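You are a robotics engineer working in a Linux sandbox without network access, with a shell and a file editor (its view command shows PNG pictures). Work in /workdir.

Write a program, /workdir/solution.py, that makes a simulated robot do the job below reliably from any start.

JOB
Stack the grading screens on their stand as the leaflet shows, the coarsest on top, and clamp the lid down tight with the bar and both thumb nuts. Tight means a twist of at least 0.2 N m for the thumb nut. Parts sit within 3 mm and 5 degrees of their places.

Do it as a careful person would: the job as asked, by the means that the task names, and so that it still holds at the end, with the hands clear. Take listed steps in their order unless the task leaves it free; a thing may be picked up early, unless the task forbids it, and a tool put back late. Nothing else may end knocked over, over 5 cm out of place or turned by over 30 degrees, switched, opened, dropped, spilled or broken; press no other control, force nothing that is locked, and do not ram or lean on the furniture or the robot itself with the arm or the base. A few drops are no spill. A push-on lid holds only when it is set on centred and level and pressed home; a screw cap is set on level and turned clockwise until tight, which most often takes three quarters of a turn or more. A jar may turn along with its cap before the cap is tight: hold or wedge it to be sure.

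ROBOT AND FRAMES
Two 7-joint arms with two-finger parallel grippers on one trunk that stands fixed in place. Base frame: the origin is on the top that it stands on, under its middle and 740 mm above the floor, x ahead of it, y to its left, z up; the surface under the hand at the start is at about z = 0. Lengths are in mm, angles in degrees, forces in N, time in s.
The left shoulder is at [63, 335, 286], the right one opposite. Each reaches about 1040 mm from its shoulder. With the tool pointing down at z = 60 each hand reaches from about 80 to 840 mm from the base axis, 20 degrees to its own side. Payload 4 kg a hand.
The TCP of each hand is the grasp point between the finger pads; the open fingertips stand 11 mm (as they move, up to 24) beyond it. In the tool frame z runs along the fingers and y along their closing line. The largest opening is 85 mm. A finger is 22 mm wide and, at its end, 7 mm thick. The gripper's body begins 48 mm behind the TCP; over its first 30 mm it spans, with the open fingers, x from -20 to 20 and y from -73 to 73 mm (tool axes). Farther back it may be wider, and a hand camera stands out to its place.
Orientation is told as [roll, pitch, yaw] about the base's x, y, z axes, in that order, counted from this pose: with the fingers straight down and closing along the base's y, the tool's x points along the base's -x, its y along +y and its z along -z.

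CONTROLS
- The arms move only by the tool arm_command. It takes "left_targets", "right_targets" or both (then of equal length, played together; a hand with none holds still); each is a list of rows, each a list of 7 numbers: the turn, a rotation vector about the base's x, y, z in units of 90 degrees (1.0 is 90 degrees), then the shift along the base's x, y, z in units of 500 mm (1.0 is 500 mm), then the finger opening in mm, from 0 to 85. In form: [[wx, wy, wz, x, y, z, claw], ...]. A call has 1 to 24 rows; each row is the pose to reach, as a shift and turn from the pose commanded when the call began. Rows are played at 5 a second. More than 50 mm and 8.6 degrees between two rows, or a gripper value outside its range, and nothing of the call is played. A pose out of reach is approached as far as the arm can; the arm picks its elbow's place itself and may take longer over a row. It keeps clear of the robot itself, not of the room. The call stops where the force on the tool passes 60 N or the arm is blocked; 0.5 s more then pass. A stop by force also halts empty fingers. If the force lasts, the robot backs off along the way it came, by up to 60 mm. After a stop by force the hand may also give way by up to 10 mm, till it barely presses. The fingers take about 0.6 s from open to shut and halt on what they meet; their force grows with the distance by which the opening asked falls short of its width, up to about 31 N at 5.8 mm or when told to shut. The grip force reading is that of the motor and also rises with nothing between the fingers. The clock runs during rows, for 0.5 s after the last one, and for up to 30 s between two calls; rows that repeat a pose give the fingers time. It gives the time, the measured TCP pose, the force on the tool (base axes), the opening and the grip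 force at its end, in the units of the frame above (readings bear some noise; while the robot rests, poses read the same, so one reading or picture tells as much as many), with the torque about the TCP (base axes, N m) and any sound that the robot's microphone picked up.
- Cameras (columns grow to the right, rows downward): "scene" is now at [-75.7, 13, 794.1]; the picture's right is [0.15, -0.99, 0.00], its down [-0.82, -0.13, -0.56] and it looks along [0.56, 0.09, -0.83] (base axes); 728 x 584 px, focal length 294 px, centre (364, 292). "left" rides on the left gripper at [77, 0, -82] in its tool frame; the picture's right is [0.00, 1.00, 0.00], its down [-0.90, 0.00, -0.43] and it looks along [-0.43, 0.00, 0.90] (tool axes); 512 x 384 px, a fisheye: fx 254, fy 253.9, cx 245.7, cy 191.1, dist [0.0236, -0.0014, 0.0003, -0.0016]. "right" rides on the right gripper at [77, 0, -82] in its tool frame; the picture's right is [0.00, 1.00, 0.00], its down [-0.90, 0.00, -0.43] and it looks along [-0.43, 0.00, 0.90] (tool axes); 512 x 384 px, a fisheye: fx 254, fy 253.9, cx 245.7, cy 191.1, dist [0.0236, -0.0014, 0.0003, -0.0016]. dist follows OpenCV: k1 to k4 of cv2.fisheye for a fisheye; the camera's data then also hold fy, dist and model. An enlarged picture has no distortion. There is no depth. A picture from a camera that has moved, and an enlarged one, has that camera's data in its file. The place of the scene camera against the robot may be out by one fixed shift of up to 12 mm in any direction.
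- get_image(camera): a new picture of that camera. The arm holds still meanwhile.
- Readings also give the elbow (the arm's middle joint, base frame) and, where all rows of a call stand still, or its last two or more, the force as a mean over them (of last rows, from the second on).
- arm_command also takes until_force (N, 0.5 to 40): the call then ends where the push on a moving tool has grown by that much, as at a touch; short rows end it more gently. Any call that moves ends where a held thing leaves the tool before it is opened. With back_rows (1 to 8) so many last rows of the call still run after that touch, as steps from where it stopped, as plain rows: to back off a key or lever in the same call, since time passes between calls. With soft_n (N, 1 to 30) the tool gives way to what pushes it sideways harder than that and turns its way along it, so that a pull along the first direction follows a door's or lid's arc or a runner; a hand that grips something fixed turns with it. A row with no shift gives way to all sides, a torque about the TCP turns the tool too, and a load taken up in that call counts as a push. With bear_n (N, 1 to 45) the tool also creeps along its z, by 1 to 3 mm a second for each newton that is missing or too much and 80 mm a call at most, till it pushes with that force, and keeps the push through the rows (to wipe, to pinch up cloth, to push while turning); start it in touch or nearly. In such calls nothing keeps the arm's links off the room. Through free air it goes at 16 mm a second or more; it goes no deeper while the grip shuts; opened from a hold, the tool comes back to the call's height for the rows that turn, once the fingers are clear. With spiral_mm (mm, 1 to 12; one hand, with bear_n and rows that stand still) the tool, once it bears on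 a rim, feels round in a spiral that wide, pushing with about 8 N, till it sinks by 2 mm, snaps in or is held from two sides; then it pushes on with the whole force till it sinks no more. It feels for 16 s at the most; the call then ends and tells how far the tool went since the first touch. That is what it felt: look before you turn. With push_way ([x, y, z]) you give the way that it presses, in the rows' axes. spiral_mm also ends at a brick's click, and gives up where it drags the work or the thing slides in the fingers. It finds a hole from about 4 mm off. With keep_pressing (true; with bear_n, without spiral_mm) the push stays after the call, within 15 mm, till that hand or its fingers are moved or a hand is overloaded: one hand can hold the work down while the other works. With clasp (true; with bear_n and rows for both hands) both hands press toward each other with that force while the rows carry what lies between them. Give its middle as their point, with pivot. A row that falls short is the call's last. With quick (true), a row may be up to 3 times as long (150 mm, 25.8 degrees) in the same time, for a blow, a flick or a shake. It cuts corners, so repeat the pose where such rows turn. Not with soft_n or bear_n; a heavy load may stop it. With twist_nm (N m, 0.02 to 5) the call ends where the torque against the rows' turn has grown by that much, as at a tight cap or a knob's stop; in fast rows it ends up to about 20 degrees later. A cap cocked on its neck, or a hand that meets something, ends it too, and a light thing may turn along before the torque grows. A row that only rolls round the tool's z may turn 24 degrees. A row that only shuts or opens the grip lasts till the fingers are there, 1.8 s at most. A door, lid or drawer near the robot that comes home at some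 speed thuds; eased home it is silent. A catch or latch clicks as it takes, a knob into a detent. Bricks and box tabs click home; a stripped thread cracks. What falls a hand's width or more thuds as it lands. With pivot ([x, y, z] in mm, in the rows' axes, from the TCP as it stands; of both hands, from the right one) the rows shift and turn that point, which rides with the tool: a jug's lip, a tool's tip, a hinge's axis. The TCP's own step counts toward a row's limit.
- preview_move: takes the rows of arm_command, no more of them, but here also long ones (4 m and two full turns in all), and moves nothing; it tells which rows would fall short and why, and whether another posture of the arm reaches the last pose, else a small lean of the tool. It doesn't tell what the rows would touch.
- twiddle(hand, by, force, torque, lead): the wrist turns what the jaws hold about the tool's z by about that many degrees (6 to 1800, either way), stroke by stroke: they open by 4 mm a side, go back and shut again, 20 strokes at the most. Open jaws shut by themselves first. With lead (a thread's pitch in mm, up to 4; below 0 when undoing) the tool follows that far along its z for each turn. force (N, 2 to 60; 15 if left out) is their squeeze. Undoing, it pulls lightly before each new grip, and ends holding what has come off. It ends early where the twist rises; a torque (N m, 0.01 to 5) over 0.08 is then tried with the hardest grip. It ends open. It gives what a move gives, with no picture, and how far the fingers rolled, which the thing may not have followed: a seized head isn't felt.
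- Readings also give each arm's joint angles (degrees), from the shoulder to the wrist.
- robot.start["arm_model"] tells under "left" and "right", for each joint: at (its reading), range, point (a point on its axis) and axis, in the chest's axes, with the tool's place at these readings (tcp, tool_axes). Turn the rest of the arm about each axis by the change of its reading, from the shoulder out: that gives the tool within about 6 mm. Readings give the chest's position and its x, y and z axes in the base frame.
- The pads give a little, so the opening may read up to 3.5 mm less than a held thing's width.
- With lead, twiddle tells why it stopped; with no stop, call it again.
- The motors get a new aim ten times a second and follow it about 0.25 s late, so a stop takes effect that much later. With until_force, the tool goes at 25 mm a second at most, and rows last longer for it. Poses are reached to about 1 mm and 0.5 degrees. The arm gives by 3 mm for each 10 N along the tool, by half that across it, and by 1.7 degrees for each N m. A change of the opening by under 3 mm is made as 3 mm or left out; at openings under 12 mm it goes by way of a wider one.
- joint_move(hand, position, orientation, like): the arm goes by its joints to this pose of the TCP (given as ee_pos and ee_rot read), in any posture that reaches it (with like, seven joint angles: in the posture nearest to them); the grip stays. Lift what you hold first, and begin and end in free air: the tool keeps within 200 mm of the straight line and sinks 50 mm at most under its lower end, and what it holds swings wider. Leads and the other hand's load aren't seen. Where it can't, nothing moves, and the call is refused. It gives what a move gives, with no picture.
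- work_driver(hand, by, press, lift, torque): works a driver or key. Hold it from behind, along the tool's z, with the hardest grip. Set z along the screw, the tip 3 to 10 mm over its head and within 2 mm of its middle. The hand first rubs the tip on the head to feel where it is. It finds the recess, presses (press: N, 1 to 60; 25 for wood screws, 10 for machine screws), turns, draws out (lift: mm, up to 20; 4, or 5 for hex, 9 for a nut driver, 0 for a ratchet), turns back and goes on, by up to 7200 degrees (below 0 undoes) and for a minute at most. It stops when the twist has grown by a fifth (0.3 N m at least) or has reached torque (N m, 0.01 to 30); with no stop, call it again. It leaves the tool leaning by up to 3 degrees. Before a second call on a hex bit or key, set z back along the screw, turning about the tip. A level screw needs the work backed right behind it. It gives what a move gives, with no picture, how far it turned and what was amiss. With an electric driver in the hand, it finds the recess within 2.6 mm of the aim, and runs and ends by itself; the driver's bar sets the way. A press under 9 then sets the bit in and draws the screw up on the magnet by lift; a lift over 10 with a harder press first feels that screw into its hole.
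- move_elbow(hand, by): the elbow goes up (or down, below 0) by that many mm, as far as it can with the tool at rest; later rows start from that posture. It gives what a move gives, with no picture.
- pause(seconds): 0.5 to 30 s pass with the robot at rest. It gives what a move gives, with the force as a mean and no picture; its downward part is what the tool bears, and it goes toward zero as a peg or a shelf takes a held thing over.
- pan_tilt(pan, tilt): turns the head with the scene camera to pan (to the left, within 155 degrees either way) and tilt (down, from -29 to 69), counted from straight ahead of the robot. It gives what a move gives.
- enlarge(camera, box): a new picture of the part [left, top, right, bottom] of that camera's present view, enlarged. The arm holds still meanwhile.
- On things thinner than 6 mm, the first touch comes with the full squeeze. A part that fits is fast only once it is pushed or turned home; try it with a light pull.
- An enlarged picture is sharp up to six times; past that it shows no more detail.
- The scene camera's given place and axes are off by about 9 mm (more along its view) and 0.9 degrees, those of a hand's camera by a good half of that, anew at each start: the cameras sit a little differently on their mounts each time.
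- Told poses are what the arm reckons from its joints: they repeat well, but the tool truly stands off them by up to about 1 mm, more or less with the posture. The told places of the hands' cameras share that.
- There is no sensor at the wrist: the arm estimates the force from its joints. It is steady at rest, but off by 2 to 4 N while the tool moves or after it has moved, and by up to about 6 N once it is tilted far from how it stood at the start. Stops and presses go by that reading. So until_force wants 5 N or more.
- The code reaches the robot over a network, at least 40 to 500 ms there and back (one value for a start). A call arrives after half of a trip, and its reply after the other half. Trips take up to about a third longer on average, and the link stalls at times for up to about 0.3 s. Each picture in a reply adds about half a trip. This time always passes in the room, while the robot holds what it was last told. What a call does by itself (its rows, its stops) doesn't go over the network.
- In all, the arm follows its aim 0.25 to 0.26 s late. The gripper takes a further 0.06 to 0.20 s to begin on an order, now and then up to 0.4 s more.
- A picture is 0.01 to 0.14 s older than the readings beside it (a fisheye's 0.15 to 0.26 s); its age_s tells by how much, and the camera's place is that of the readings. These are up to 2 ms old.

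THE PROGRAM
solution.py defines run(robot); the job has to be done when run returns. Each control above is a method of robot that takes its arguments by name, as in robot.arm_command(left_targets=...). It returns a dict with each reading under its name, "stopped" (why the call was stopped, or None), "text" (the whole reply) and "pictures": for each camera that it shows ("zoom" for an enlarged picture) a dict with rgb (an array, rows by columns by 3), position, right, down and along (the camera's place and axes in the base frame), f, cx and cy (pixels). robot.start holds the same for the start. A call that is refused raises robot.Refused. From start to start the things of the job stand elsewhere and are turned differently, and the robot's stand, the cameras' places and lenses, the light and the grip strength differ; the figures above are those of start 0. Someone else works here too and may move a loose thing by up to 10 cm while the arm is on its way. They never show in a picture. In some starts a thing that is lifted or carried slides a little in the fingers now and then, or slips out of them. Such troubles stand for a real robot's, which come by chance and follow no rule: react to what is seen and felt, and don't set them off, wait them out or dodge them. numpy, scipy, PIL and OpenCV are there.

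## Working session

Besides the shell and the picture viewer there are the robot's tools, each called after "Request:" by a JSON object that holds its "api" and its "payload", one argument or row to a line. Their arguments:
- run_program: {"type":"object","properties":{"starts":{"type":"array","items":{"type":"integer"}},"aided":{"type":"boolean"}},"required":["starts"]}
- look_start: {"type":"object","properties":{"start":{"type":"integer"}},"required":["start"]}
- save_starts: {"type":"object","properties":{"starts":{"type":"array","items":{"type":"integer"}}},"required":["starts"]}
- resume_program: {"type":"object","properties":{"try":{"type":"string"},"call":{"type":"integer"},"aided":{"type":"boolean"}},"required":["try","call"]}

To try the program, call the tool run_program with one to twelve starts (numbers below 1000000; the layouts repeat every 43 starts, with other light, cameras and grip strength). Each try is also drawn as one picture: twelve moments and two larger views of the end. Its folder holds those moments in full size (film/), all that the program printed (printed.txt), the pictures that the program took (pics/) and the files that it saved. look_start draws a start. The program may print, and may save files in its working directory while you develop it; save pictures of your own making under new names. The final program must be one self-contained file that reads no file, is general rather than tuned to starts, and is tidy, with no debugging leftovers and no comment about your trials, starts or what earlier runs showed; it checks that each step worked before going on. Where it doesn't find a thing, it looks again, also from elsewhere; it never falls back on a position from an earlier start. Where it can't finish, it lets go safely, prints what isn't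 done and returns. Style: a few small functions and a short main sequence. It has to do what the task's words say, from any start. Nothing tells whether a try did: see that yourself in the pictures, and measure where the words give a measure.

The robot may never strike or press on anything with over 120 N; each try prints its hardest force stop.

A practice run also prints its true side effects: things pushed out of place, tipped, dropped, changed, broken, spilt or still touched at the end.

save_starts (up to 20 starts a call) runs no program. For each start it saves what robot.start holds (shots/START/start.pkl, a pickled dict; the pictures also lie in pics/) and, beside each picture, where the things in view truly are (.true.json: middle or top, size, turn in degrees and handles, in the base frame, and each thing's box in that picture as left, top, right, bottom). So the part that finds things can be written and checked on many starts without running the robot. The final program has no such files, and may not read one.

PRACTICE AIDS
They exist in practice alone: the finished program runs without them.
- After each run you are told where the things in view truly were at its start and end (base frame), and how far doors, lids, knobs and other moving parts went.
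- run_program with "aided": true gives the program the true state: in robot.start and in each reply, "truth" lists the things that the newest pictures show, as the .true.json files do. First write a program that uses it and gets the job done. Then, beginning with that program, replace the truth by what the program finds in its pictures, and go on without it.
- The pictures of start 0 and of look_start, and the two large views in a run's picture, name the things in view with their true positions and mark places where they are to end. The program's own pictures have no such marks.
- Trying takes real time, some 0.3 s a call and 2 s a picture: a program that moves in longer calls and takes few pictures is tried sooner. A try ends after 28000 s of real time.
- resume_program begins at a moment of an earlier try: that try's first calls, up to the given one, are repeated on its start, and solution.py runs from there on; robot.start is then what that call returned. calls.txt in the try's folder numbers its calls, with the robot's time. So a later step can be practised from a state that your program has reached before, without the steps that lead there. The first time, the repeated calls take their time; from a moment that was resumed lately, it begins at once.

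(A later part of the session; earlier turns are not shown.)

```bash
cd /workdir; cat src/c_view.py src/d_fit.py
```

```text
# ---------------------------------------------------------------- seeing

class View:
    """A picture with its camera's pose; a hand's picture also knows where that hand's fingers are."""

    def __init__(self, picture, mount=np.eye(4), hand=None, opening=0.0):
        self.picture, self.hand, self.opening = picture, hand, opening
        self.told = np.eye(4)
        axes = np.column_stack([picture[axis] for axis in ("right", "down", "along")])
        self.told[:3, :3], self.told[:3, 3] = Rotation.from_matrix(axes).as_matrix(), picture["position"]
        self.camera = self.told @ mount
        self.rgb = cv2.GaussianBlur(np.asarray(picture["rgb"], np.float32), (0, 0), 0.6)

    def balance(self, bench):
        """Scale the colours so that these points, most of them bare bench, are white."""
        shown = self.colours(self.project(bench[None]))[0][self.sees(bench)]
        if len(shown) < 30:
            shown = self.rgb.reshape(-1, 3)
        self.rgb /= np.median(shown, axis=0)
        return self

    def project(self, points):
        lens = self.picture
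        x, y, z = np.moveaxis(place(inv(self.camera), points), -1, 0)
        if lens.get("model") == "fisheye":
            radius = np.hypot(x, y) + 1e-9
            angle = np.minimum(np.arctan2(radius, z), 1.5)
            scale = angle * np.polyval([*lens["dist"][::-1], 1], angle ** 2) / radius
        else:
            scale = 1 / np.maximum(z, 1e-3)
        return np.stack([lens["f"] * x * scale + lens["cx"], lens.get("fy", lens["f"]) * y * scale + lens["cy"]], -1)

    def project_edge(self, edge):
        """An outline's pixels and its directions there."""
        pixels = self.project(edge[..., :3])
        along = self.project(edge[..., :3] + 0.1 * edge[..., 3:]) - pixels
        return pixels, along / (norm(along, axis=-1, keepdims=True) + 1e-9)

    def colours(self, pixels):
        return cv2.remap(self.rgb, pixels.astype(np.float32), None, cv2.INTER_LINEAR, borderMode=cv2.BORDER_REPLICATE)

    def sees(self, points, posts=()):
        """Which points lie in the picture, neither behind the camera's own gripper nor behind a post."""
        pixels, (height, width) = self.project(points), self.rgb.shape[:2]
        seen = np.all((pixels > 2) & (pixels < [width - 3, height - 3]), axis=-1)
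        if self.hand is not None:
            eye, local = place(inv(self.hand), self.camera[:3, 3]), place(inv(self.hand), points)
            seen &= norm(pixels - [self.picture["cx"], self.picture["cy"]], axis=-1) < 1.08 * self.picture["f"]
            for face in (-11, -4, 4, 11):
                share = (face - eye[0]) / np.maximum(local[..., 0] - eye[0], 1e-6)
                _, y, z = np.moveaxis(eye + (local - eye) * share[..., None], -1, 0)
                aside, above = np.abs(y) - self.opening / 2, z + finger_reach(self.opening) + 2
                finger = (above > 0) & (aside > -1.5) & (aside < np.maximum(10, above - 10))
                seen &= ~((share < 1) & (finger | (z > 44)))
        sight = self.camera[:3, 3] - points
        for x, y, radius, top in posts:
            to_post = [x, y] - points[..., :2]
            share = (to_post * sight[..., :2]).sum(-1) / (sight[..., :2] ** 2 + 1e-9).sum(-1)
            share = np.clip(share, 0, np.minimum((top - points[..., 2]) / sight[..., 2], 1))
            seen &= (norm(to_post - sight[..., :2] * share[..., None], axis=-1) > radius) | (share < 0)
        return seen


class Plan:
    """A square of the bench as seen from straight above, rebuilt from one view."""

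    def __init__(self, view, frame, half, cell, posts=()):
        self.view, self.frame, self.cell, self.posts = view, frame, cell, posts
        self.steps = np.arange(-half, half + cell / 2, cell)
        self.layers = {}

    def layer(self, z):
        """Colours, edge directions (as doubled angles) and visibility at a height."""
        if z not in self.layers:
            x, y = np.meshgrid(self.steps, self.steps)
            points = place(self.frame, np.dstack([x, y, np.full_like(x, z)]))
            rgb, seen = self.view.colours(self.view.project(points)), self.view.sees(points, self.posts)
            smooth = cv2.GaussianBlur(np.sqrt(rgb), (0, 0), 0.6)
            slope = cv2.Sobel(smooth, -1, 1, 0) + 1j * cv2.Sobel(smooth, -1, 0, 1)
            edges = (slope ** 2).sum(2) / ((np.abs(slope) ** 2).sum(2) + 0.03)
            self.layers[z] = rgb, edges * seen, seen
        return self.layers[z]

    def total(self, layer, points, weights):
        """For every cell, the weighted sum of a layer over points set off from that cell."""
        cells = np.rint(points[:, 1::-1] / self.cell).astype(int)
        reach = np.abs(cells).max()
        kernel = np.zeros((2 * reach + 1,) * 2, np.float32)
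        np.add.at(kernel, tuple((cells + reach).T), weights)
        return cv2.filter2D(layer.astype(np.float32), -1, kernel, borderType=cv2.BORDER_CONSTANT)

    def rim_match(self, rim):
        """For every cell, how well the edges there follow a rim."""
        score = 0
        for z in set(rim[:, 2]):
            level, edges = rim[rim[:, 2] == z], self.layer(z)[1]
            across = -(level[:, 3] + 1j * level[:, 4]) ** 2
            score = score + self.total(edges.real, level, across.real) + self.total(edges.imag, level, across.imag)
        return np.maximum(score / len(rim), 0)

    def candidates(self, part, count):
        """The best places for a part, as (score, pose)."""
        shape = part.shape
        rgb, _, seen = self.layer(shape.paint[0, 2])
        paint, scores = painted(part, rgb) & seen, []
        if shape is NUT:  # brass turns white where it mirrors a lamp
            around = cv2.morphologyEx(rgb[..., 0], cv2.MORPH_OPEN, np.ones((int(40 / self.cell),) * 2))
            paint |= seen & (rgb[..., 0] > 1.2 * around) & (rgb[..., 0] > 1.1)
        yaws = range(0, 180, 7) if len(shape.turns) == 2 else [0]
        for yaw in yaws:
            share = self.total(paint, turned(pose(yaw=yaw), shape.paint), 1 / len(shape.paint))
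            if shape is NUT:
                share -= self.total(paint, circle(25, 0, 32), 1 / 32)
            scores.append(share * self.rim_match(turned(pose(yaw=yaw), shape.rim)))
        best, found = np.max(scores, axis=0), []
        for _ in range(count):
            row, column = np.unravel_index(best.argmax(), best.shape)
            yaw = yaws[np.argmax([score[row, column] for score in scores])]
            where = self.frame @ pose(self.steps[column], self.steps[row], 0, yaw)
            found.append((float(best[row, column]), turn_to_tab(self.view, part, where) if shape is RING else where))
            cv2.circle(best, (int(column), int(row)), int(24 / self.cell), 0, -1)
        return found


def painted(part, rgb):
    """Where a picture shows the part's colour."""
    hsv = cv2.cvtColor(rgb, cv2.COLOR_RGB2HSV)
    hsv[..., 0] = (hsv[..., 0] + 60) % 360 - 60
    return cv2.inRange(hsv, *np.array(part[1:], float).T.copy()) > 0


def contrast(view, edges, gap):
    """For each of several outlines, how clearly the colours differ gap pixels to either side of it."""
    pixels, along = view.project_edge(edges)
    across = gap * along[..., ::-1] * [1, -1]
    step = ((view.colours(pixels + across) ** 0.5 - view.colours(pixels - across) ** 0.5) ** 2).sum(-1)
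    return step / (step + 0.01)


def turn_to_tab(view, part, ring):
    """A ring's pose, turned to where its tab shows."""
    frames = ring @ pose(yaw=np.arange(0, 360, 2))
    edges, faces = turned(frames, TAB), turned(frames, TAB * [0.96, 0.7, 1, 1, 1, 1])[..., :3]
    score = contrast(view, edges, 1.5) * view.sees(edges[..., :3]) * painted(part, view.colours(view.project(faces)))
    return frames[score.mean(1).argmax()]


def trace(view, edge, reach):
    """The picture's edges within reach (pixels) of an outline: their pixels, normals and weights."""
    pixels, along = view.project_edge(edge)
    normal = along[:, ::-1] * [1, -1]
    offsets = np.arange(-reach - 1, reach + 1.25, 0.5)
    grid = pixels[:, None] + offsets[:, None] * normal[:, None]
    profile = np.mean([view.colours(grid + k * along[:, None]) for k in (-1, 0, 1)], axis=0) ** 0.5
    slope = norm(profile[:, 2:] - profile[:, :-2], axis=2)
    before, peak, after = slope[:, :-2], slope[:, 1:-1], slope[:, 2:]
    strength = np.where((peak >= before) & (peak >= after), peak, 0)
    best = np.arange(len(edge)), (np.sqrt(strength) * np.exp(-0.5 * (offsets[2:-2] / reach) ** 2)).argmax(1)
    shift = offsets[2:-2][best[1]] + 0.25 * ((after - before) / np.maximum(2 * peak - before - after, 1e-6))[best]
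    weight = (strength[best] ** 2 + 1e-9) / (strength[best] ** 2 + 0.015 ** 2)
    return pixels + np.clip(shift, -reach, reach)[:, None] * normal, normal, weight * view.sees(edge[:, :3])


def fit(sights, start, spread, reaches):
    """The parameters for which sights(parameters), a list of (view, outline), follows the pictures' edges.

    Also gives the share of the outlines' visible points that then lie on an edge.
    """
    x = start / spread
    for reach in reaches:
        traces = [trace(view, edge, reach) for view, edge in sights(x * spread)]
        weights = np.concatenate([weight for _, _, weight in traces])

        def misses(x):
            return np.concatenate([((view.project(edge[:, :3]) - pixels) * normal).sum(1)
                                   for (view, edge), (pixels, normal, _) in zip(sights(x * spread), traces)])

        x = least_squares(lambda x: np.r_[misses(x) * weights, 0.5 * x], x, loss="cauchy", f_scale=reach / 4,
                          max_nfev=12).x
    return x * spread, float(np.sum(weights * (np.abs(misses(x)) < 1)) / max(np.count_nonzero(weights), 20))


def fit_pose(view, outline, guess, spread, pivot=np.eye(4)):
    """A part's pose near a guess, and how well its outline shows there.

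    spread is how far it may be off (x, y, z, yaw, pitch, roll) about a pivot in the part's frame.
    """
    def posed(x):
        return guess @ pivot @ pose(*np.transpose(x)) @ inv(pivot)

    spread, pool, random = np.maximum(spread, 1e-3), np.zeros((1, 6)), np.random.default_rng(0)
    for scale, gap in ((1, 3), (0.4, 2), (0.2, 1.5), (0.08, 1)):
        trials = np.vstack([pool, random.choice(pool, 900) + scale * spread * random.normal(size=(900, 6))])
        edges = turned(posed(trials), outline)
        seen = view.sees(edges[len(pool) - 1, :, :3])
        score = (contrast(view, edges, gap) * seen).sum(1) / max(seen.sum(), 1) - 0.003 * ((trials / spread) ** 2).sum(1)
        pool = trials[np.argsort(score)[-30:]]
    x, support = fit(lambda x: [(view, turned(posed(x), outline))], pool[-1], spread, (2.5, 2, 1.5))
    return posed(x), support


def fit_mount(views, stand):
    """How a hand's camera truly sits, and where the stand is, from several views of the stand."""
    def sights(x, outline):
        for view in views:
            view.camera = view.told @ pose(*x[:6])
        return [(view, turned(stand @ pose(*x[6:]), outline)) for view in views]

    spread = np.array([5, 5, 5, 0.6, 0.6, 0.6, 8, 8, 1, 3, 0.1, 0.1])
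    x, _ = fit(lambda x: sights(x, PLATE_EDGE), np.zeros(12), spread, (14, 8, 4))
    x, support = fit(lambda x: sights(x, STAND.outline), x, spread, (3, 2, 1.5))
    return pose(*x[:6]), stand @ pose(*x[6:]), support
```

```bash
cd /workdir; cat src/e_arm.py src/f_bench.py
```

```text
# ---------------------------------------------------------------- keeping clear

def blocks(frame, bulk):
    """Upright blocks in the base frame, as rows of x, y, yaw, half length, half width, rounding, top."""
    return [(*place(frame, (x, y, 0))[:2], np.radians(heading(frame)), half_x, half_y, rounding, top + frame[2, 3])
            for x, y, half_x, half_y, rounding, top in bulk]


def clearance(balls, obstacles):
    """The least gap between balls (x, y, z, radius) and blocks."""
    x, y, yaw, half_x, half_y, rounding, top = np.transpose(obstacles)
    local = (balls[:, :1] - x + 1j * (balls[:, 1:2] - y)) * np.exp(-1j * yaw)

    def outside(a, b):
        return np.hypot(np.maximum(a, 0), np.maximum(b, 0)) + np.minimum(np.maximum(a, b), 0)

    beside = outside(np.abs(local.real) - half_x, np.abs(local.imag) - half_y) - rounding
    return (outside(beside, balls[:, 2:3] - top) - balls[:, 3:]).min()


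def gap_between(balls, others):
    return (cdist(balls[:, :3], others[:, :3]) - balls[:, 3:] - others[:, 3]).min()


def hand_balls(hand, opening):
    """Balls that fill the gripper, its camera and the wrist."""
    half, tip = opening / 2, -finger_reach(opening)
    finger = [(x, half + 3.5, tip + z, 5) for x in (-6.5, 6.5) for z in (4, 13, 22)]
    side = finger + [(0, half + 11, tip + 37, 15), (0, half / 2 + 30, 40, 20), (0, half / 6 + 43, 67, 23), (-50, 22, 148, 30)]
    balls = np.array(side + [(x, -y, z, radius) for x, y, z, radius in side]
                     + [(0, 0, 80, 34), (-76, 0, 97, 24), (-40, 0, 100, 28), (30, 0, 100, 28)]
                     + [(0, 0, z, 46) for z in range(140, 320, 40)], float)
    return np.c_[place(hand, balls[:, :3]), balls[:, 3]]


def part_balls(frame, shape):
    """Small balls round a part's lower edge."""
    return np.c_[place(frame, shape.outline[::3, :3] * [1, 1, 0] + [0, 0, 3]), np.full(len(shape.outline[::3]), 3)]


# ---------------------------------------------------------------- an arm

class Arm:
    """One arm: its kinematics, its moves and its camera."""

    LOW, HIGH = np.array([-172, -100, -170, 14, -170, 6, -173]), np.array([172, 120, 170, 143, 170, 115, 173])

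    def __init__(self, robot, side):
        self.robot, self.side, self.reading = robot, side, robot.start
        self.model = {key: np.array(value, float) for key, value in robot.start["arm_model"][side].items()}
        self.chest = np.array(robot.start["chest position"], float)
        self.shoulder = self.model["point"][1] + self.chest
        self.claw = 85.0
        self.mount, self.stand = np.eye(4), None  # the camera's correction and the stand as this arm measures it
        self.load = None  # what it holds: its shape and its pose in the hand

    def read(self, key):
        return np.array(self.reading[f"{self.side}_{key}"], float)

    @property
    def hand(self):
        return pose(*self.read("ee_pos"), *self.read("ee_rot")[::-1])

    @property
    def joints(self):
        return self.read("joint angles")

    def forward(self, joints):
        """The hand's pose, and a point and the axis of each joint."""
        model, turn, shift, points, axes = self.model, np.eye(3), self.chest, [], []
        for point, axis, angle in zip(model["point"], model["axis"], np.radians(joints - model["at"])):
            points.append(turn @ point + shift)
            axes.append(turn @ axis)
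            turn = turn @ cv2.Rodrigues(axis * angle)[0]
            shift = points[-1] - turn @ point
        hand = np.eye(4)
        hand[:3, :3], hand[:3, 3] = turn @ model["tool_axes"].T * [-1, 1, -1], turn @ model["tcp"] + shift
        return hand, np.array(points), np.array(axes)

    def solve(self, goal):
        """Joint angles for a pose with the elbow straight up, or None."""
        x, y, z = place(goal, (0, 0, 309.5)) - self.shoulder
        if not 245 < norm([x, y, z]) < 735:
            return None
        joints = np.array([self.model["axis"][0, 2] * np.degrees(np.arctan2(y, x)), 30, 0, 90, 0, 60, 0])
        hand, _, axes = self.forward(joints)
        joints[6] = turn_between(hand, goal) @ axes[6]
        free = [0, 1, 3, 4, 5, 6]
        for _ in range(25):
            hand, points, axes = self.forward(joints)
            error = np.r_[(goal - hand)[:3, 3] / 300, np.radians(turn_between(hand, goal))]
            if np.abs(error).max() < 5e-4:
                joints = (joints + 180) % 360 - 180
                return joints if self.margin(joints) > 0 else None
            jacobian = np.c_[np.cross(axes, hand[:3, 3] - points) / 300, axes].T[:, free]
            step = np.linalg.solve(jacobian.T @ jacobian + 1e-4 * np.eye(6), jacobian.T @ error)
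            joints[free] += np.degrees(step * min(1, 0.5 / np.abs(step).max()))
        return None

    def margin(self, joints):
        """Degrees left to the nearest joint limit or stretched joint."""
        return min((joints - self.LOW).min(), (self.HIGH - joints).min())

    def link_balls(self, points):
        """Balls that fill the upper arm and the forearm."""
        upper, fore = np.linspace(points[1], points[3], 9)[2:], np.linspace(points[3], points[5], 8)[1:]
        return np.vstack([np.c_[upper, np.full(7, 55)], np.c_[fore, np.full(7, 48)]])

    def balls(self, joints):
        """Balls that fill the arm, its hand and what that holds."""
        hand, points, _ = self.forward(joints)
        held = [part_balls(hand @ self.load[1], self.load[0])] if self.load else []
        return np.vstack([self.link_balls(points), hand_balls(hand, float(self.read("gripper_width"))), *held])

    def call(self, control, **arguments):
        """Use one of the robot's controls; gives why it stopped, or None."""
        try:
            self.reading = getattr(self.robot, control)(**arguments)
        except self.robot.Refused as refusal:
            raise Mishap(f"{control} was refused: {refusal}") from refusal
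        if self.load and self.read("gripper_width") < self.load[2] - 2.5:
            self.load = None
            raise Slip("it slipped out of the fingers")
        return self.reading["stopped"]

    def swing(self, goal, joints):
        """Go to a pose by the joints."""
        angles = Rotation.from_matrix(goal[:3, :3]).as_euler("xyz", degrees=True)
        stopped = self.call("joint_move", hand=self.side, position=goal[:3, 3].tolist(), orientation=angles.tolist(),
                            like=joints.tolist())
        if stopped:
            raise Mishap(stopped)

    def slide(self, goal, step=20, **options):
        """Go straight to a pose, step mm a row."""
        shift, turn = (goal - self.hand)[:3, 3], turn_between(self.hand, goal)
        count = int(np.clip(np.ceil(max(norm(shift) / step, norm(turn) / 4)), 1, 24))
        rows = [[*(turn * share / 90).tolist(), *(shift * share / 500).tolist(), self.claw]
                for share in np.arange(1, count + 1) / count]
        return self.call("arm_command", **{f"{self.side}_targets": rows}, **options)

    def settle(self, goal):
        """Go to a pose nearby and trim what is left."""
        for _ in range(4):
            if norm((goal - self.hand)[:3, 3]) < 0.2 and norm(turn_between(self.hand, goal)) < 0.15:
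                break
            self.slide(goal, 8)

    def stay(self, rows=1, **options):
        return self.call("arm_command", **{f"{self.side}_targets": [[0, 0, 0, 0, 0, 0, self.claw]] * rows}, **options)

    def jaws(self, opening):
        self.claw, self.load = float(opening), None
        self.stay(2)

    def look(self):
        time.sleep(0.4)
        self.call("get_image", camera=self.side)
        return self.view()

    def view(self):
        return View(self.reading["pictures"][self.side], self.mount, self.hand, float(self.read("gripper_width")))


# ---------------------------------------------------------------- what lies where

class Thing:
    """A loose part as last seen."""

    def __init__(self, name, where, score):
        self.name, self.pose, self.score, self.shape = name, where, score, PARTS[name].shape


class Bench:
    """The stand, the room round it, the parts that are on the stand and the loose ones."""

    def __init__(self, views, shoulders):
        ahead = place(pose(380, -100), mesh(240, 12))
        self.views = [view.balance(ahead) for view in views]
        self.robot = [(-10, 0, 0, 15, 0, 48, 900)] + [(x, y, 0, 0, 0, 54, 345) for x, y, _ in shoulders]
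        self.things, self.mounted = [], []
        found = [Plan(view, pose(400, -130), 450, 3).candidates(PARTS["stand"], 1)[0] for view in views]
        score, self.stand = max(found, key=lambda hit: hit[0])
        if score < 0.5:
            raise Mishap("the stand is not in sight")
        behind, before = np.array_split(self.warmth(330), 2, axis=1)
        if np.nanmean(before) > np.nanmean(behind):
            self.stand = self.stand @ pose(yaw=180)
        for view in views:
            self.measure_room()
            self.note(view, self.stand, 600, 3)

    def warmth(self, half):
        """How much warmer than the bench all is round the stand, in cells of 5 mm: walls and leaflet are."""
        steps = np.arange(-half, half + 1, 5)
        points = place(self.stand, np.dstack([*np.meshgrid(steps, steps), np.zeros((len(steps),) * 2)]))
        total, count = 0, 0
        for view in self.views:
            rgb = view.colours(view.project(points)) + 0.02
            warmth = np.log(rgb[..., 0] / rgb[..., 2])
            plain = cv2.erode(np.uint8((np.abs(warmth) < 0.35) & (rgb[..., 1] > 0.3)), np.ones((3, 3)))
            weight = view.sees(points) * plain * (1 if view.hand is not None else 0.3)
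            total, count = total + weight * np.clip(warmth, 0, 0.08), count + weight
        for thing in self.things:
            count = count * (norm(points - thing.pose[:3, 3], axis=-1) > thing.shape.bulk[0][4] + 12)
        return np.where(count > 0, total / np.maximum(count, 1e-6), np.nan)

    def measure_room(self):
        """Find the wall behind the stand, the wall beside it and the leaflet that leans in their corner."""
        warmth, steps = self.warmth(650), np.arange(-650, 651, 5)

        def border(rows, band, start, end):
            """Where, going from start to end, the bench gives way to something warmer."""
            profile = np.ma.median(np.ma.masked_invalid(rows[(steps >= band[0]) & (steps <= band[1])]), axis=0)
            window = np.linspace(0.3, 1, 20)
            rise = np.convolve(profile.filled(0.04), np.r_[window, 0, -window[::-1]], "same") * np.sign(end - start)
            return steps[np.where((steps - start) * (steps - end) <= 0, rise, -1).argmax()]

        back, side = border(warmth, (-330, -60), -250, -550), border(warmth.T, (-130, 230), 300, 600)
        foot = border(warmth, (side - 380, side - 80), -100, back + 60)
        end = border(warmth.T, (foot - 110, foot - 10), -150, side - 250)
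        self.limits = back, side, foot, end
        leaflet = [(foot - setback - 300, end + 500, 300, 500, 0, top) for setback, top in ((0, 95), (60, 185), (120, 275))]
        walls = [(back - 500, 0, 500, 2000, 0, 2000), (0, side + 500, 2000, 500, 0, 2000)]
        next_workplace = [(-600, -1100, 750, 500, 0, 275)]
        self.room = self.robot + blocks(self.stand, walls + leaflet + next_workplace)

    def stack(self, steps):
        return [block for name, seat in steps for block in blocks(self.stand @ seat, PARTS[name].shape.bulk)]

    def loose(self, but=None):
        return [block for thing in self.things if thing is not but for block in blocks(thing.pose, thing.shape.bulk)]

    def fixed(self):
        return self.room + blocks(self.stand, STAND.bulk) + self.stack(self.mounted)

    def balance(self, view):
        back, side, foot, _ = self.limits
        points = mesh(500, 15)
        inside = (points[:, 0] < 330) & (points[:, 0] > np.where(points[:, 1] < -30, back, foot)) & (points[:, 1] < side)
        return view.balance(place(self.stand, points[inside & (norm(points, axis=1) > 110)]))

    def note(self, view, around, half, cell):
        """Take in the loose things that a view shows in a square; gives those that it showed."""
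        posts = [(x, y, rounding + half_y + half / 25, top) for x, y, _, half_x, half_y, rounding, top
                 in blocks(self.stand, STAND.bulk[1:]) + self.stack(self.mounted) if half_x < 50]
        plan, shown = Plan(view, pose(*around[:2, 3]), half, cell, posts), []
        for name in PARTS:
            if name not in [step[0] for step in STEPS[len(self.mounted):]]:
                continue
            for score, where in plan.candidates(PARTS[name], 4):
                if score > 0.55 and self.could_lie(name, where):
                    shown.append(self.remember(view, Thing(name, where, score), posts))
                    if name != "nut":
                        break
        return shown

    def could_lie(self, name, where):
        """Whether a part can be there at all: on the stand's part of the bench and in no surer thing."""
        order = list(PARTS)
        surer = [block for thing in self.things if order.index(thing.name) < order.index(name) and thing.pose[2, 3] < 5
                 for block in blocks(thing.pose, thing.shape.bulk)]
        x, y, _ = place(inv(self.stand), where[:3, 3])
        ball = np.array([[*where[:2, 3], 0, 0.5 * PARTS[name].shape.bulk[0][4]]])
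        others = self.fixed() + surer if name in ("lid", "pan", "nut") else self.robot
        return x < 420 and np.hypot(x, y) < 600 and clearance(ball, others) > 0

    def remember(self, view, new, posts):
        for old in self.things:
            if old.name == new.name and (new.name != "nut" or apart(old.pose, new.pose) < 45):
                nearby = apart(old.pose, new.pose) < 45
                in_sight = view.sees(place(old.pose, old.shape.outline[:, :3]), posts).mean() > 0.9
                if (view.hand is not None or not nearby) and (new.score > old.score - 0.1 or in_sight):
                    old.pose, old.score = new.pose, new.score
                return old
        self.things.append(new)
        return new

    def next_of(self, name):
        """The surest loose thing of that name, or None."""
        return max([thing for thing in self.things if thing.name == name], default=None,
                   key=lambda thing: thing.score - apart(thing.pose, self.stand) / 2000)
```

```bash
cd /workdir; cat src/g_motion.py src/h_job.py
```

```text
# ---------------------------------------------------------------- choosing grips and ways

HOVER, CRUISE, PLAY = 80, 300, 20  # rise over a grip, height for travelling, opening beyond a part's width

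# take and put: the hand's poses at the part and where it is to go
Move = namedtuple("Move", "worth arm grip take put")


def ease(arm, hand, opening, obstacles, rise):
    """How well an arm can work at a pose and rise from it: up to 0, or None where it can't."""
    gap = clearance(hand_balls(hand, opening), obstacles)
    joints = [arm.solve(frame) if gap > 3 else None for frame in (hand, raised(hand, rise))]
    if any(angles is None for angles in joints):
        return None
    gap = min(gap, *(clearance(arm.link_balls(arm.forward(angles)[1]), obstacles) - 10 for angles in joints))
    margin = min(arm.margin(angles) for angles in joints)
    return None if gap < 3 else 1.5 * min(gap - 15, 0) + 0.8 * min(margin - 10, 0)


def best_hand(arm, frames, hold, obstacles, rise, cost=0.0):
    """The best of the hand's poses for a grip on a part at any of these poses, as (worth, pose), or None."""
    best = None
    for order, frame in enumerate(frames):
        if best and best[0] >= -cost * order - 1:
            break
        worth = ease(arm, frame @ hold.frame, hold.width + PLAY, obstacles, rise)
        if worth is not None and (best is None or worth - cost * order > best[0]):
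            best = worth - cost * order, frame @ hold.frame
    return best


def alike(frame, shape, yaw):
    """The poses in which a part looks the same, those nearest to a heading first."""
    return sorted(frame @ pose(yaw=shape.turns), key=lambda option: abs((heading(option) - yaw + 180) % 360 - 180))


def take_option(arm, thing_pose, shape, hold, obstacles):
    return best_hand(arm, alike(thing_pose, shape, heading(arm.hand)), hold, obstacles, HOVER)


def plan_mount(bench, arms, thing, where, seat, obstacles):
    """The best way to take a part from a pose and set it on its seat, or None."""
    at_seat = bench.room + bench.loose(thing) + blocks(bench.stand, STAND.bulk[1:])
    best = None
    for hold, arm in itertools.product(sorted(grips(thing.shape), key=lambda hold: hold.cost), arms):
        if not hold.exact or arm.stand is None or (best and best.worth > -hold.cost - 1):
            continue
        take = take_option(arm, where, thing.shape, hold, obstacles)
        put = take and best_hand(arm, alike(arm.stand @ seat, thing.shape, heading(arm.stand)), hold, at_seat,
                                 STUD_TOP + 35 - seat[2, 3], 0.2)
        if put and (best is None or take[0] + put[0] - hold.cost > best.worth):
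            best = Move(take[0] + put[0] - hold.cost, arm, hold, take[1], put[1])
    return best


def plan_shift(bench, arms, thing, seat):
    """The best way to shift a part to a free spot from which it can be set on its seat, or None."""
    now, later = bench.fixed() + bench.loose(thing), bench.fixed() + bench.loose(thing) + bench.stack(STEPS)
    takes = [(take[0] - hold.cost - 5 * (arm.stand is None), arm, hold, take[1])
             for arm in arms for hold in grips(thing.shape)
             for take in [take_option(arm, thing.pose, thing.shape, hold, now)] if take]
    yaws = range(0, 360, 30)
    spots = [pose(*place(bench.stand, point)[:2]) for point in mesh(360, 40)
             if 170 < norm(point) < 400 and point[0] < 270]
    for worth, arm, hold, take in sorted(takes, key=lambda option: -option[0])[:6]:
        for spot in sorted(spots, key=lambda spot: apart(spot, thing.pose) + apart(spot, bench.stand)):
            if clearance(np.array([[*spot[:3, 3], thing.shape.bulk[0][4] + thing.shape.bulk[0][3]]]), later) < 30:
                continue
            for where in spot @ pose(yaw=yaws):
                put = clearance(part_balls(where, thing.shape), later) > 25 and best_hand(arm, [where], hold, now, HOVER)
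                onward = put and put[0] > -4 and plan_mount(bench, arms, thing, where, seat, later)
                if onward and onward.worth > -12:
                    return Move(worth, arm, hold, take, put[1])
    return None


def sweep(arm, joints):
    """The arm's balls all along a way through these joint angles."""
    return [arm.balls(angles) for start, end in zip(joints, joints[1:])
            for angles in np.linspace(start, end, int(np.max(np.abs(end - start) / [2, 2, 3, 3, 4, 4, 8])) + 2)]


def tucked(swivel, roll):
    """Joint angles with the hand high up and near the shoulder."""
    return np.array([swivel, -3, 0, 95, 0, 88, roll], float)


def lifted(arm, joints):
    """Joint angles with the hand above its place, high enough to travel."""
    hand = arm.forward(joints)[0]
    inward = (arm.shoulder - hand[:3, 3]) * [1, 1, 0]
    options = (arm.solve(pose(*share * inward) @ raised(hand, max(CRUISE - hand[2, 3], 0))) for share in (0, 0.1, 0.2, -0.2))
    return next((angles for angles in options if angles is not None), tucked(joints[0], joints[6]))


def plan_way(bench, arm, goal, others=None):
    """Joint angles to pass on the way to a goal, keeping well clear of everything, and the least gap."""
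    start = arm.joints
    up, over = lifted(arm, start), lifted(arm, goal)
    x, y, _ = bench.stand[:3, 3] - arm.shoulder
    middle = arm.model["axis"][0, 2] * np.degrees(np.arctan2(y, x))
    obstacles, options = bench.fixed() + bench.loose() + [(0, 0, 0, 0, 0, 5000, 0)], []
    for vias in ([], [up], [over], [up, over], [up, tucked(start[0], start[6]), tucked(goal[0], goal[6]), over],
                 [up, tucked(middle, start[6]), tucked(middle, goal[6]), over]):
        swept = sweep(arm, [start, *vias, goal])
        gaps = np.array([min(clearance(balls, obstacles), np.inf if others is None else gap_between(balls, others))
                         for balls in swept])
        cost = (np.maximum(35 - gaps, 0) ** 2).sum() + 1e5 * (gaps < min(gaps[0], 4) - 1).sum() + 5 * len(gaps) + 60 * len(vias)
        options.append((cost, gaps.min() - min(gaps[0] - 1, 0), vias))
        if gaps.min() > 35:
            break
    _, gap, vias = min(options, key=lambda option: option[0])
    return [start, *vias, goal], gap


def follow(arm, way, goal):
    """Go along a way by the joints, in pieces that stay near their straight lines."""
    for start, end in zip(way, way[1:]):
        if np.abs(end - start).max() < 2 and end is not way[-1]:
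            continue
        first, middle, last = (arm.forward(angles)[0] for angles in (start, (start + end) / 2, end))
        if norm((middle - (first + last) / 2)[:3, 3]) > 120 or middle[2, 3] < min(first[2, 3], last[2, 3]) - 35:
            follow(arm, [start, (start + end) / 2], middle)
        arm.swing(goal if end is way[-1] else last, end)


def make_room(bench, idle, busy, swept):
    """Tuck the idle arm away where it is near what the busy one sweeps."""
    if gap_between(idle.balls(idle.joints), swept) > 70:
        return
    obstacles = bench.fixed()

    def worth(joints):
        balls = idle.balls(joints)
        return (min(gap_between(balls, swept), 160) + 5 * min(clearance(balls, obstacles), 35)
                - 0.3 * abs(joints[0] - idle.joints[0]))

    rests = [tucked(swivel, roll) for swivel in range(-160, 161, 10) for roll in (idle.joints[6], 0, 170)]
    for rest in sorted(rests, key=worth, reverse=True)[:12]:
        way, gap = plan_way(bench, idle, rest, busy.balls(busy.joints))
        if gap > 0:
            return follow(idle, way, idle.forward(rest)[0])
    raise Mishap("the other arm can't make room")


def travel(bench, arms, arm, goal, drop=0.0):
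    """Bring a hand to a pose through free air, with room to go down from there by drop."""
    joints = arm.solve(goal)
    if joints is None:
        raise Mishap("out of reach")
    way, gap = plan_way(bench, arm, joints)
    if gap < 0:
        raise Mishap("there is no clear way")
    swept = np.vstack(sweep(arm, way) + [hand_balls(raised(goal, -drop), 85)])
    make_room(bench, arms[arm is arms[0]], arm, swept)
    follow(arm, way, goal)


# ---------------------------------------------------------------- the job

ENTRY = {"bar": 26, "nut": 12}  # how far above its seat a part first meets the stand; 6 for the others


class Job:
    def __init__(self, robot):
        self.robot = robot
        self.arms = [Arm(robot, "left"), Arm(robot, "right")]
        views = [View(robot.start["pictures"]["scene"])] + [arm.view() for arm in self.arms]
        self.bench = Bench(views, [arm.shoulder for arm in self.arms])

    def travel(self, arm, goal, drop=0.0):
        travel(self.bench, self.arms, arm, goal, drop)

    def look(self, arm):
        return self.bench.balance(arm.look())

    def calibrate(self, arm):
        """Look at the stand from several sides, to learn its exact place and how the hand's camera sits."""
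        bench, views = self.bench, []
        for spot in (pose(71, 0, 320), pose(0, 0, 245, 90), pose(0, 0, 245, -90), pose(100, 0, 190, 0, 20),
                     pose(50, 0, 90), pose(70, 0, 110, 0, -12)):
            if ease(arm, bench.stand @ spot, 45, bench.fixed() + bench.loose(), 0) is None:
                continue
            if not views:
                arm.jaws(45)
            self.travel(arm, bench.stand @ spot)
            views.append(self.look(arm))
            if len(views) == 1:
                score, stand = Plan(views[0], bench.stand, 170, 2).candidates(PARTS["stand"], 1)[0]
                if score > 0.5:
                    stand = alike(stand, STAND, heading(bench.stand))[0]
                    bench.stand = fit_pose(views[0], PLATE_EDGE, stand, (2, 2, 0, 3, 0, 0))[0]
                bench.measure_room()
        if len(views) < 3:
            return
        arm.mount, arm.stand, support = fit_mount(views, bench.stand)
        log("calibrated", arm.side, len(views), show(arm.mount), show(arm.stand), support)
        bench.stand = pose(*arm.stand[:2, 3], 0, heading(arm.stand))
        bench.views += views[:3]
        bench.measure_room()
        for view in views[2::-1]:
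            bench.note(view, bench.stand, 540, 3)
        log("room", bench.limits)

    def find(self, name, near):
        """A loose thing of that name; where none is known, look for it from the head and then with the hands."""
        bench = self.bench
        if bench.next_of(name) is None:
            view = View(self.robot.get_image(camera="scene")["pictures"]["scene"])
            bench.note(bench.balance(view), bench.stand, 600, 3)
        spots = [place(bench.stand, (x, y, 330)) for x in (-170, 30, 230) for y in (-380, -130, 130, 330)]
        for spot in sorted(spots, key=lambda spot: norm(spot[:2] - near[:2, 3])):
            if bench.next_of(name):
                break
            options = [(best[0] - apart(arm.hand, best[1]) / 200, arm, best[1]) for arm in self.arms for best in [best_hand(
                arm, alike(pose(*spot), NUT, heading(arm.hand)), Grip(pose(60), 40, False, 0), bench.fixed(), 0)] if best]
            if options:
                _, arm, hand = max(options, key=lambda option: option[0])
                self.travel(arm, hand)
                bench.note(self.look(arm), pose(*spot), 330, 2.5)
        if bench.next_of(name) is None:
            raise Mishap(f"no {name} is to be seen")
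        return bench.next_of(name)

    def inspect(self, arm, thing):
        """Measure a thing from just above; forgets it where it isn't there."""
        view = self.look(arm)
        on_bench = thing.pose[2, 3] < 5
        if on_bench and thing not in self.bench.note(view, thing.pose, 220, 2):
            self.bench.things.remove(thing)
            raise Mishap(f"the {thing.name} isn't where it was")
        turn = 3 * (len(thing.shape.turns) < 3)
        spread = (2, 2, 0, turn, 0, 0) if on_bench else (2, 2, 2, turn, 2, 2)
        thing.pose, support = fit_pose(view, thing.shape.outline, thing.pose, spread)
        log("inspect", thing.name, show(thing.pose), thing.score, support)

    def plan(self, thing, seat, shift):
        """How to take a thing next, and whether that is to its seat."""
        bench = self.bench
        move = None if shift else plan_mount(bench, self.arms, thing, thing.pose, seat, bench.fixed() + bench.loose(thing))
        if move is None or move.worth < -18:
            other = plan_shift(bench, self.arms, thing, seat)
            if other and (move is None or other.worth > move.worth + 8):
                return other, False
        if move is None:
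            raise Mishap(f"no hand can take the {thing.name}")
        return move, True

    def take(self, thing, seat, shift=False):
        """Pick a thing up; gives the move that it is held for, and whether that is to its seat."""
        move, to_seat = self.plan(thing, seat, shift)
        for _ in range(4):
            arm = move.arm
            log("take", thing.name, arm.side, to_seat, round(move.worth, 1), show(move.take), show(move.put))
            arm.jaws(move.grip.width + PLAY)
            self.travel(arm, raised(move.take, HOVER), HOVER)
            self.inspect(arm, thing)
            move, to_seat = self.plan(thing, seat, shift)
            above = raised(move.take, HOVER)
            if move.arm is arm and apart(above, arm.hand) < 25 and norm(turn_between(above, arm.hand)) < 20:
                break
        else:
            raise Mishap(f"the {thing.name} could not be made out")
        arm.claw = move.grip.width + PLAY
        arm.slide(above)
        if arm.slide(raised(move.take, 8), 5, until_force=10):
            raise Mishap("the fingers met something")
        arm.settle(raised(move.take, 8))
        if arm.slide(move.take, 4, until_force=10):
            raise Mishap("the fingers met something")
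        arm.jaws(0)
        width = float(arm.read("gripper_width"))
        log("gripped", width, show(inv(move.take) @ arm.hand))
        if abs(width - move.grip.width) > 3.2:
            raise Mishap(f"the fingers missed the {thing.name}")
        arm.load = thing.shape, inv(move.grip.frame), width
        self.bench.things.remove(thing)
        arm.slide(raised(arm.hand, HOVER), 12)
        return move, to_seat

    def measure_hold(self, arm):
        """The held part's pose in the hand, as the camera shows it."""
        shape, held, width = arm.load
        view = self.look(arm)
        turn = 0.3 * (len(shape.turns) < 3)
        pivot = pose(*place(inv(held), (0, 0, -14)))
        where, support = fit_pose(view, shape.outline, arm.hand @ held, (3, 0.7, 2, turn, 3, 0.3), pivot)
        log("hold", show(inv(held) @ inv(arm.hand) @ where), support)
        if support > 0.55:
            arm.load = shape, inv(arm.hand) @ where, width
        return arm.load[1]

    def shift(self, thing, move):
        """Set the held thing down on the bench."""
        arm, where = move.arm, move.put @ inv(move.grip.frame)
        self.travel(arm, raised(move.put, HOVER), HOVER)
        arm.slide(raised(move.put, -1), 4, until_force=7)
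        arm.jaws(move.grip.width + PLAY)
        self.bench.things.append(Thing(thing.name, where, 1))
        arm.slide(raised(arm.hand, HOVER))

    def set_on(self, name, move):
        """Set the held part on its seat, let go and check that it sits."""
        arm, seat = move.arm, move.put @ inv(move.grip.frame)
        entry, rest = ENTRY.get(name, 6), 8 * (name == "nut")
        over = STUD_TOP + 30 - seat[2, 3]
        self.travel(arm, raised(move.put, over), over)
        arm.slide(raised(seat, over) @ inv(self.measure_hold(arm)))
        if arm.slide(raised(seat, entry + 6) @ inv(arm.load[1]), 8, until_force=10):
            raise Mishap(f"the {name} met something on its way down")
        held = self.measure_hold(arm)
        arm.settle(raised(seat, entry + 3) @ inv(held))
        log("aligned", show(inv(seat) @ arm.hand @ held))
        stopped = arm.slide(raised(seat, rest - 2) @ inv(held), 1.5, until_force=7)
        log("down", stopped, show(inv(seat) @ arm.hand @ held), arm.read("force"))
        if (arm.hand @ held - seat)[2, 3] > rest + 2.5:
            arm.stay(2, bear_n=10, spiral_mm=4)
            log("spiral", show(inv(seat) @ arm.hand @ held), arm.reading["text"].splitlines()[0])
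        if name == "nut":
            return self.tighten(arm, seat)
        arm.jaws(move.grip.width + PLAY)
        arm.slide(raised(arm.hand, 60))
        self.check(arm, name, seat)

    def check(self, arm, name, seat):
        """Make sure that a part sits on its seat; else it counts as loose again."""
        shape = PARTS[name].shape
        turn, tilt = 2 * (len(shape.turns) < 3), 2 * (shape is not NUT)
        where, support = fit_pose(self.look(arm), shape.outline, seat, (2, 2, 3, turn, tilt, tilt))
        log("check", name, show(inv(seat) @ where), support)
        if support < 0.5:
            raise Mishap(f"the {name} isn't on the stand")
        if apart(where, seat) > 2.5 or abs((where - seat)[2, 3]) > 2 or norm(turn_between(where, seat)) > 3.5:
            self.bench.things.append(Thing(name, where, 1))
            raise Mishap(f"the {name} doesn't sit right")

    def tighten(self, arm, seat):
        """Turn the nut down until it is tight."""
        arm.load = None
        for _ in range(6):
            stopped = arm.call("twiddle", hand=arm.side, by=900, force=15, torque=0.45, lead=1.25)
            log("twiddle", stopped, arm.reading.get("fingers rolled"), show(inv(seat) @ arm.hand), arm.joints)
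            if stopped:
                break
        arm.jaws(48)
        arm.slide(raised(arm.hand, 40))
        self.check(arm, "nut", pose(*seat[:3, 3], heading(arm.hand)))

    def recover(self):
        """After a mishap, set down what is held and lift the hands."""
        for arm in self.arms:
            if arm.read("gripper_width") < 2 or not arm.load:
                arm.jaws(max(arm.claw, 45))
            if arm.hand[2, 3] < 100:
                arm.slide(raised(arm.hand, HOVER))

    def mount(self, name, seat):
        """Do one step of the leaflet."""
        near = self.bench.stand
        for _ in range(10):
            try:
                thing = self.find(name, near)
                near = thing.pose
                move, to_seat = self.take(thing, seat)
                if not to_seat:
                    self.shift(thing, move)
                    continue
                self.set_on(name, move)
                return self.bench.mounted.append((name, seat))
            except Mishap as mishap:
                log(f"{name}: {mishap}")
                self.recover()
        raise Mishap(f"the {name} is not in place")


def run(robot):
    job = Job(robot)
    for arm in job.arms:
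        job.calibrate(arm)
    for name, seat in STEPS:
        job.mount(name, seat)
    for arm in job.arms:
        arm.slide(raised(arm.hand, max(CRUISE - arm.hand[2, 3], 0)))
```

```bash
cd /workdir; cat src/z_debug.py dev/lib.py dev/ed.py dev/plantest.py dev/offline.py
```

```text
np.set_printoptions(suppress=True, precision=2, linewidth=200)
CLOCK = {"t": 0, "n": 0}


def show(frame):
    r = Rotation.from_matrix(frame[:3, :3]).as_euler("xyz", degrees=True)[::-1]
    return "(" + " ".join(f"{v:.1f}" for v in frame[:3, 3]) + " | " + " ".join(f"{v:.1f}" for v in r) + ")"


def log(*words):
    print(f"[{CLOCK['n']} t{CLOCK['t']:.0f}]", *(f"{w:.2f}" if isinstance(w, float) else w for w in words), flush=True)


class Spy:
    def __init__(self, robot):
        self.robot, self.start, self.Refused, self.record = robot, robot.start, robot.Refused, []

    def __getattr__(self, name):
        def call(**kw):
            CLOCK["n"] += 1
            reply = getattr(self.robot, name)(**kw)
            CLOCK["t"] = reply.get("time", CLOCK["t"])
            self.record.append((CLOCK["n"], name, {k: v for k, v in kw.items() if not k.endswith("targets")},
                                {k: v for k, v in reply.items() if k != "pictures"}))
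            if reply.get("stopped") and "as much as was asked" not in reply["stopped"]:
                log("  STOP", name, reply["stopped"])
            return reply
        return call


real_run = run


def run(robot):
    import pickle, traceback
    spy = Spy(robot)
    try:
        real_run(spy)
    except Exception:
        traceback.print_exc()
        print(traceback.format_exc()[-1500:])
    finally:
        pickle.dump(spy.record, open("record.pkl", "wb"))
import glob, json, pickle, os, sys
import numpy as np
from PIL import Image
np.set_printoptions(suppress=True,precision=2,linewidth=200)
def source(): return ''.join(open(f).read() for f in sorted(glob.glob('/workdir/src/*.py')))
def module():
    import types
    m=types.ModuleType('sol'); open('/tmp/sol.py','w').write(source()); exec(compile(source(),'/tmp/sol.py','exec'),m.__dict__); return m
def load(p):
    p=p[:-4] if p.endswith('.png') else p
    d=json.load(open(p+'.json')); d['rgb']=np.array(Image.open(p+'.png').convert('RGB')); return d
NAMES={'catch pan':'pan','blue grading screen':'blue screen','green grading screen':'green screen','yellow grading screen':'yellow screen','red grading screen':'red screen','screen lid':'lid','clamp bar':'bar','thumb nut':'nut','grading leaflet':'leaflet'}
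def truth(s):
    T={}
    for c in ('scene','left','right'):
        for t in json.load(open(f'/workdir/shots/{s}/pics/000_{c}.true.json'))['things']: T[t['name'],tuple(t['centre'])]=t
    return conv(T.values())
def conv(ts):
    out=[]
    for t in ts:
        if t['name'] not in NAMES: continue
        n=NAMES[t['name']]; x,y,_=t['centre']; a=t['yaw']
        if n=='pan' or 'screen' in n:
            a-=90; x-=17.5*np.cos(np.radians(a)); y-=17.5*np.sin(np.radians(a))
        out.append((n,x,y,a))
    return out
def start(s): return pickle.load(open(f'/workdir/shots/{s}/start.pkl','rb'))
def handview(m,p,mount=np.eye(4),opening=85):
    d=load(p); v=m.View(d,mount)
    # hand from told camera
    c=np.eye(4); a=np.arctan2(0.4294,0.9031)
    c[:3,:3]=np.array([[0,1,0],[np.cos(a),0,np.sin(a)],[np.sin(a),0,-np.cos(a)]]).T; c[:3,3]=(-78.3,0,81.7)
    v.hand=v.told@np.linalg.inv(c); v.opening=opening; return v
def draw(v,edges,scale=2,box=None):
    import cv2
    im=cv2.resize(v.picture['rgb'],None,fx=scale,fy=scale,interpolation=cv2.INTER_CUBIC)
    for e in edges:
        for (x,y),s in zip(v.project(e[:,:3]),v.sees(e[:,:3])):
            if abs(x)<2000 and abs(y)<2000: cv2.circle(im,(int(((x+.5)*scale-.5)*8),int(((y+.5)*scale-.5)*8)),9,(0,255,0) if s else (255,0,255),-1,cv2.LINE_AA,3)
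    if box is not None: im=im[box[1]*scale:box[3]*scale,box[0]*scale:box[2]*scale]
    return im
def sheet(ims,cols,out='/tmp/m.png'):
    h=max(i.shape[0] for i in ims); w=max(i.shape[1] for i in ims); M=np.zeros((h*((len(ims)+cols-1)//cols),w*cols,3),np.uint8)
    for k,i in enumerate(ims): M[k//cols*h:k//cols*h+i.shape[0],k%cols*w:k%cols*w+i.shape[1]]=i
    Image.fromarray(M).save(out)
def sub(f,a,b):
    s=open('/workdir/src/'+f).read(); assert a in s,(f,a); open('/workdir/src/'+f,'w').write(s.replace(a,b))
def between(f,a,b,new):
    s=open('/workdir/src/'+f).read(); i=s.index(a); j=s.index(b,i) if b else len(s); open('/workdir/src/'+f,'w').write(s[:i]+new+s[j:])
import sys; sys.path.insert(0,'/workdir/dev')
from offline import *
LEAF={}
def truebench(s):
    j=job(s); b=j.bench
    # stand from the leaflet-free rule: hand views are nearer the truth
    for v in b.views[1:]:
        sc,P=m.Plan(v,b.stand,170,2).candidates(m.PARTS['stand'],1)[0]
        if sc>0.6: b.stand=m.fit_pose(v,m.PLATE_EDGE,m.alike(P,m.STAND,m.heading(b.stand))[0],(2,2,0,3,0,0))[0]
    b.things=[m.Thing(n,m.pose(x,y,0,a),1) for n,x,y,a in truth(s) if n!='leaflet']; b.measure_room()
    for a in j.arms:
        n=sum(m.ease(a,b.stand@p,45,b.fixed()+b.loose(),0) is not None for p in (m.pose(71,0,320),m.pose(0,0,245,90),m.pose(0,0,245,-90),m.pose(100,0,190,0,20),m.pose(50,0,90),m.pose(70,0,110,0,-12)))
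        a.n=n
        if n>=3: a.stand=b.stand
    return j
if __name__=='__main__':
  for s in map(int,sys.argv[1:]):
    j=truebench(s); b=j.bench; out=[]; t0=time.time()
    for name,seat in m.STEPS:
        th=b.next_of(name)
        for k in range(3):
            try: mv,ts=j.plan(th,seat,False)
            except m.Mishap as e: out.append(f'{name} NONE'); break
            lean=np.degrees(np.arccos(min(1,mv.take[2,2])))
            if not ts or mv.worth<-3: out.append(f"{name.split()[0]}:{mv.arm.side[0]} {'' if ts else 'SHIFT '}w{mv.worth:.0f} l{lean:.0f}"+(' rim' if mv.grip.width<5 else ''))
            if ts: break
            th.pose=mv.put@m.inv(mv.grip.frame)
        b.things.remove(th); b.mounted.append((name,seat))
    print(s,[a.n for a in j.arms],'%.0fs'%(time.time()-t0),' | '.join(out),flush=True)
import sys,time; sys.path.insert(0,'/workdir/dev')
from lib import *
m=module()
class Fake:
    class Refused(Exception): pass
    def __init__(s,st): s.start=st
def job(s): return m.Job(Fake(start(s)))
if __name__=='__main__':
  for s in map(int,sys.argv[1:]):
    t=time.time(); j=job(s); b=j.bench; T=truth(s)
    print(s,'stand',m.show(b.stand),[int(v) for v in b.limits],'%.1fs'%(time.time()-t))
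    out=[]
    for n,x,y,a in T:
        if n=='leaflet': continue
        c=[t for t in b.things if t.name==n and np.hypot(*(t.pose[:2,3]-[x,y]))<60]
        if not c: out.append(f'MISSING {n} {x:.0f},{y:.0f}'); continue
        t=c[0]; t.ok=1; per={1:360,2:180}.get(len(t.shape.turns)); da=0 if not per else (m.heading(t.pose)-a+per/2)%per-per/2
        d=np.hypot(*(t.pose[:2,3]-[x,y]))
        if d>20 or abs(da)>10 or t.score<.62: out.append(f'{n} d{d:.0f} a{da:.0f} s{t.score:.2f}')
    out+=[f'FALSE {t.name} {t.pose[:2,3].round()} {t.score:.2f}' for t in b.things if not hasattr(t,'ok')]
    print('    ',' | '.join(out),flush=True)
```

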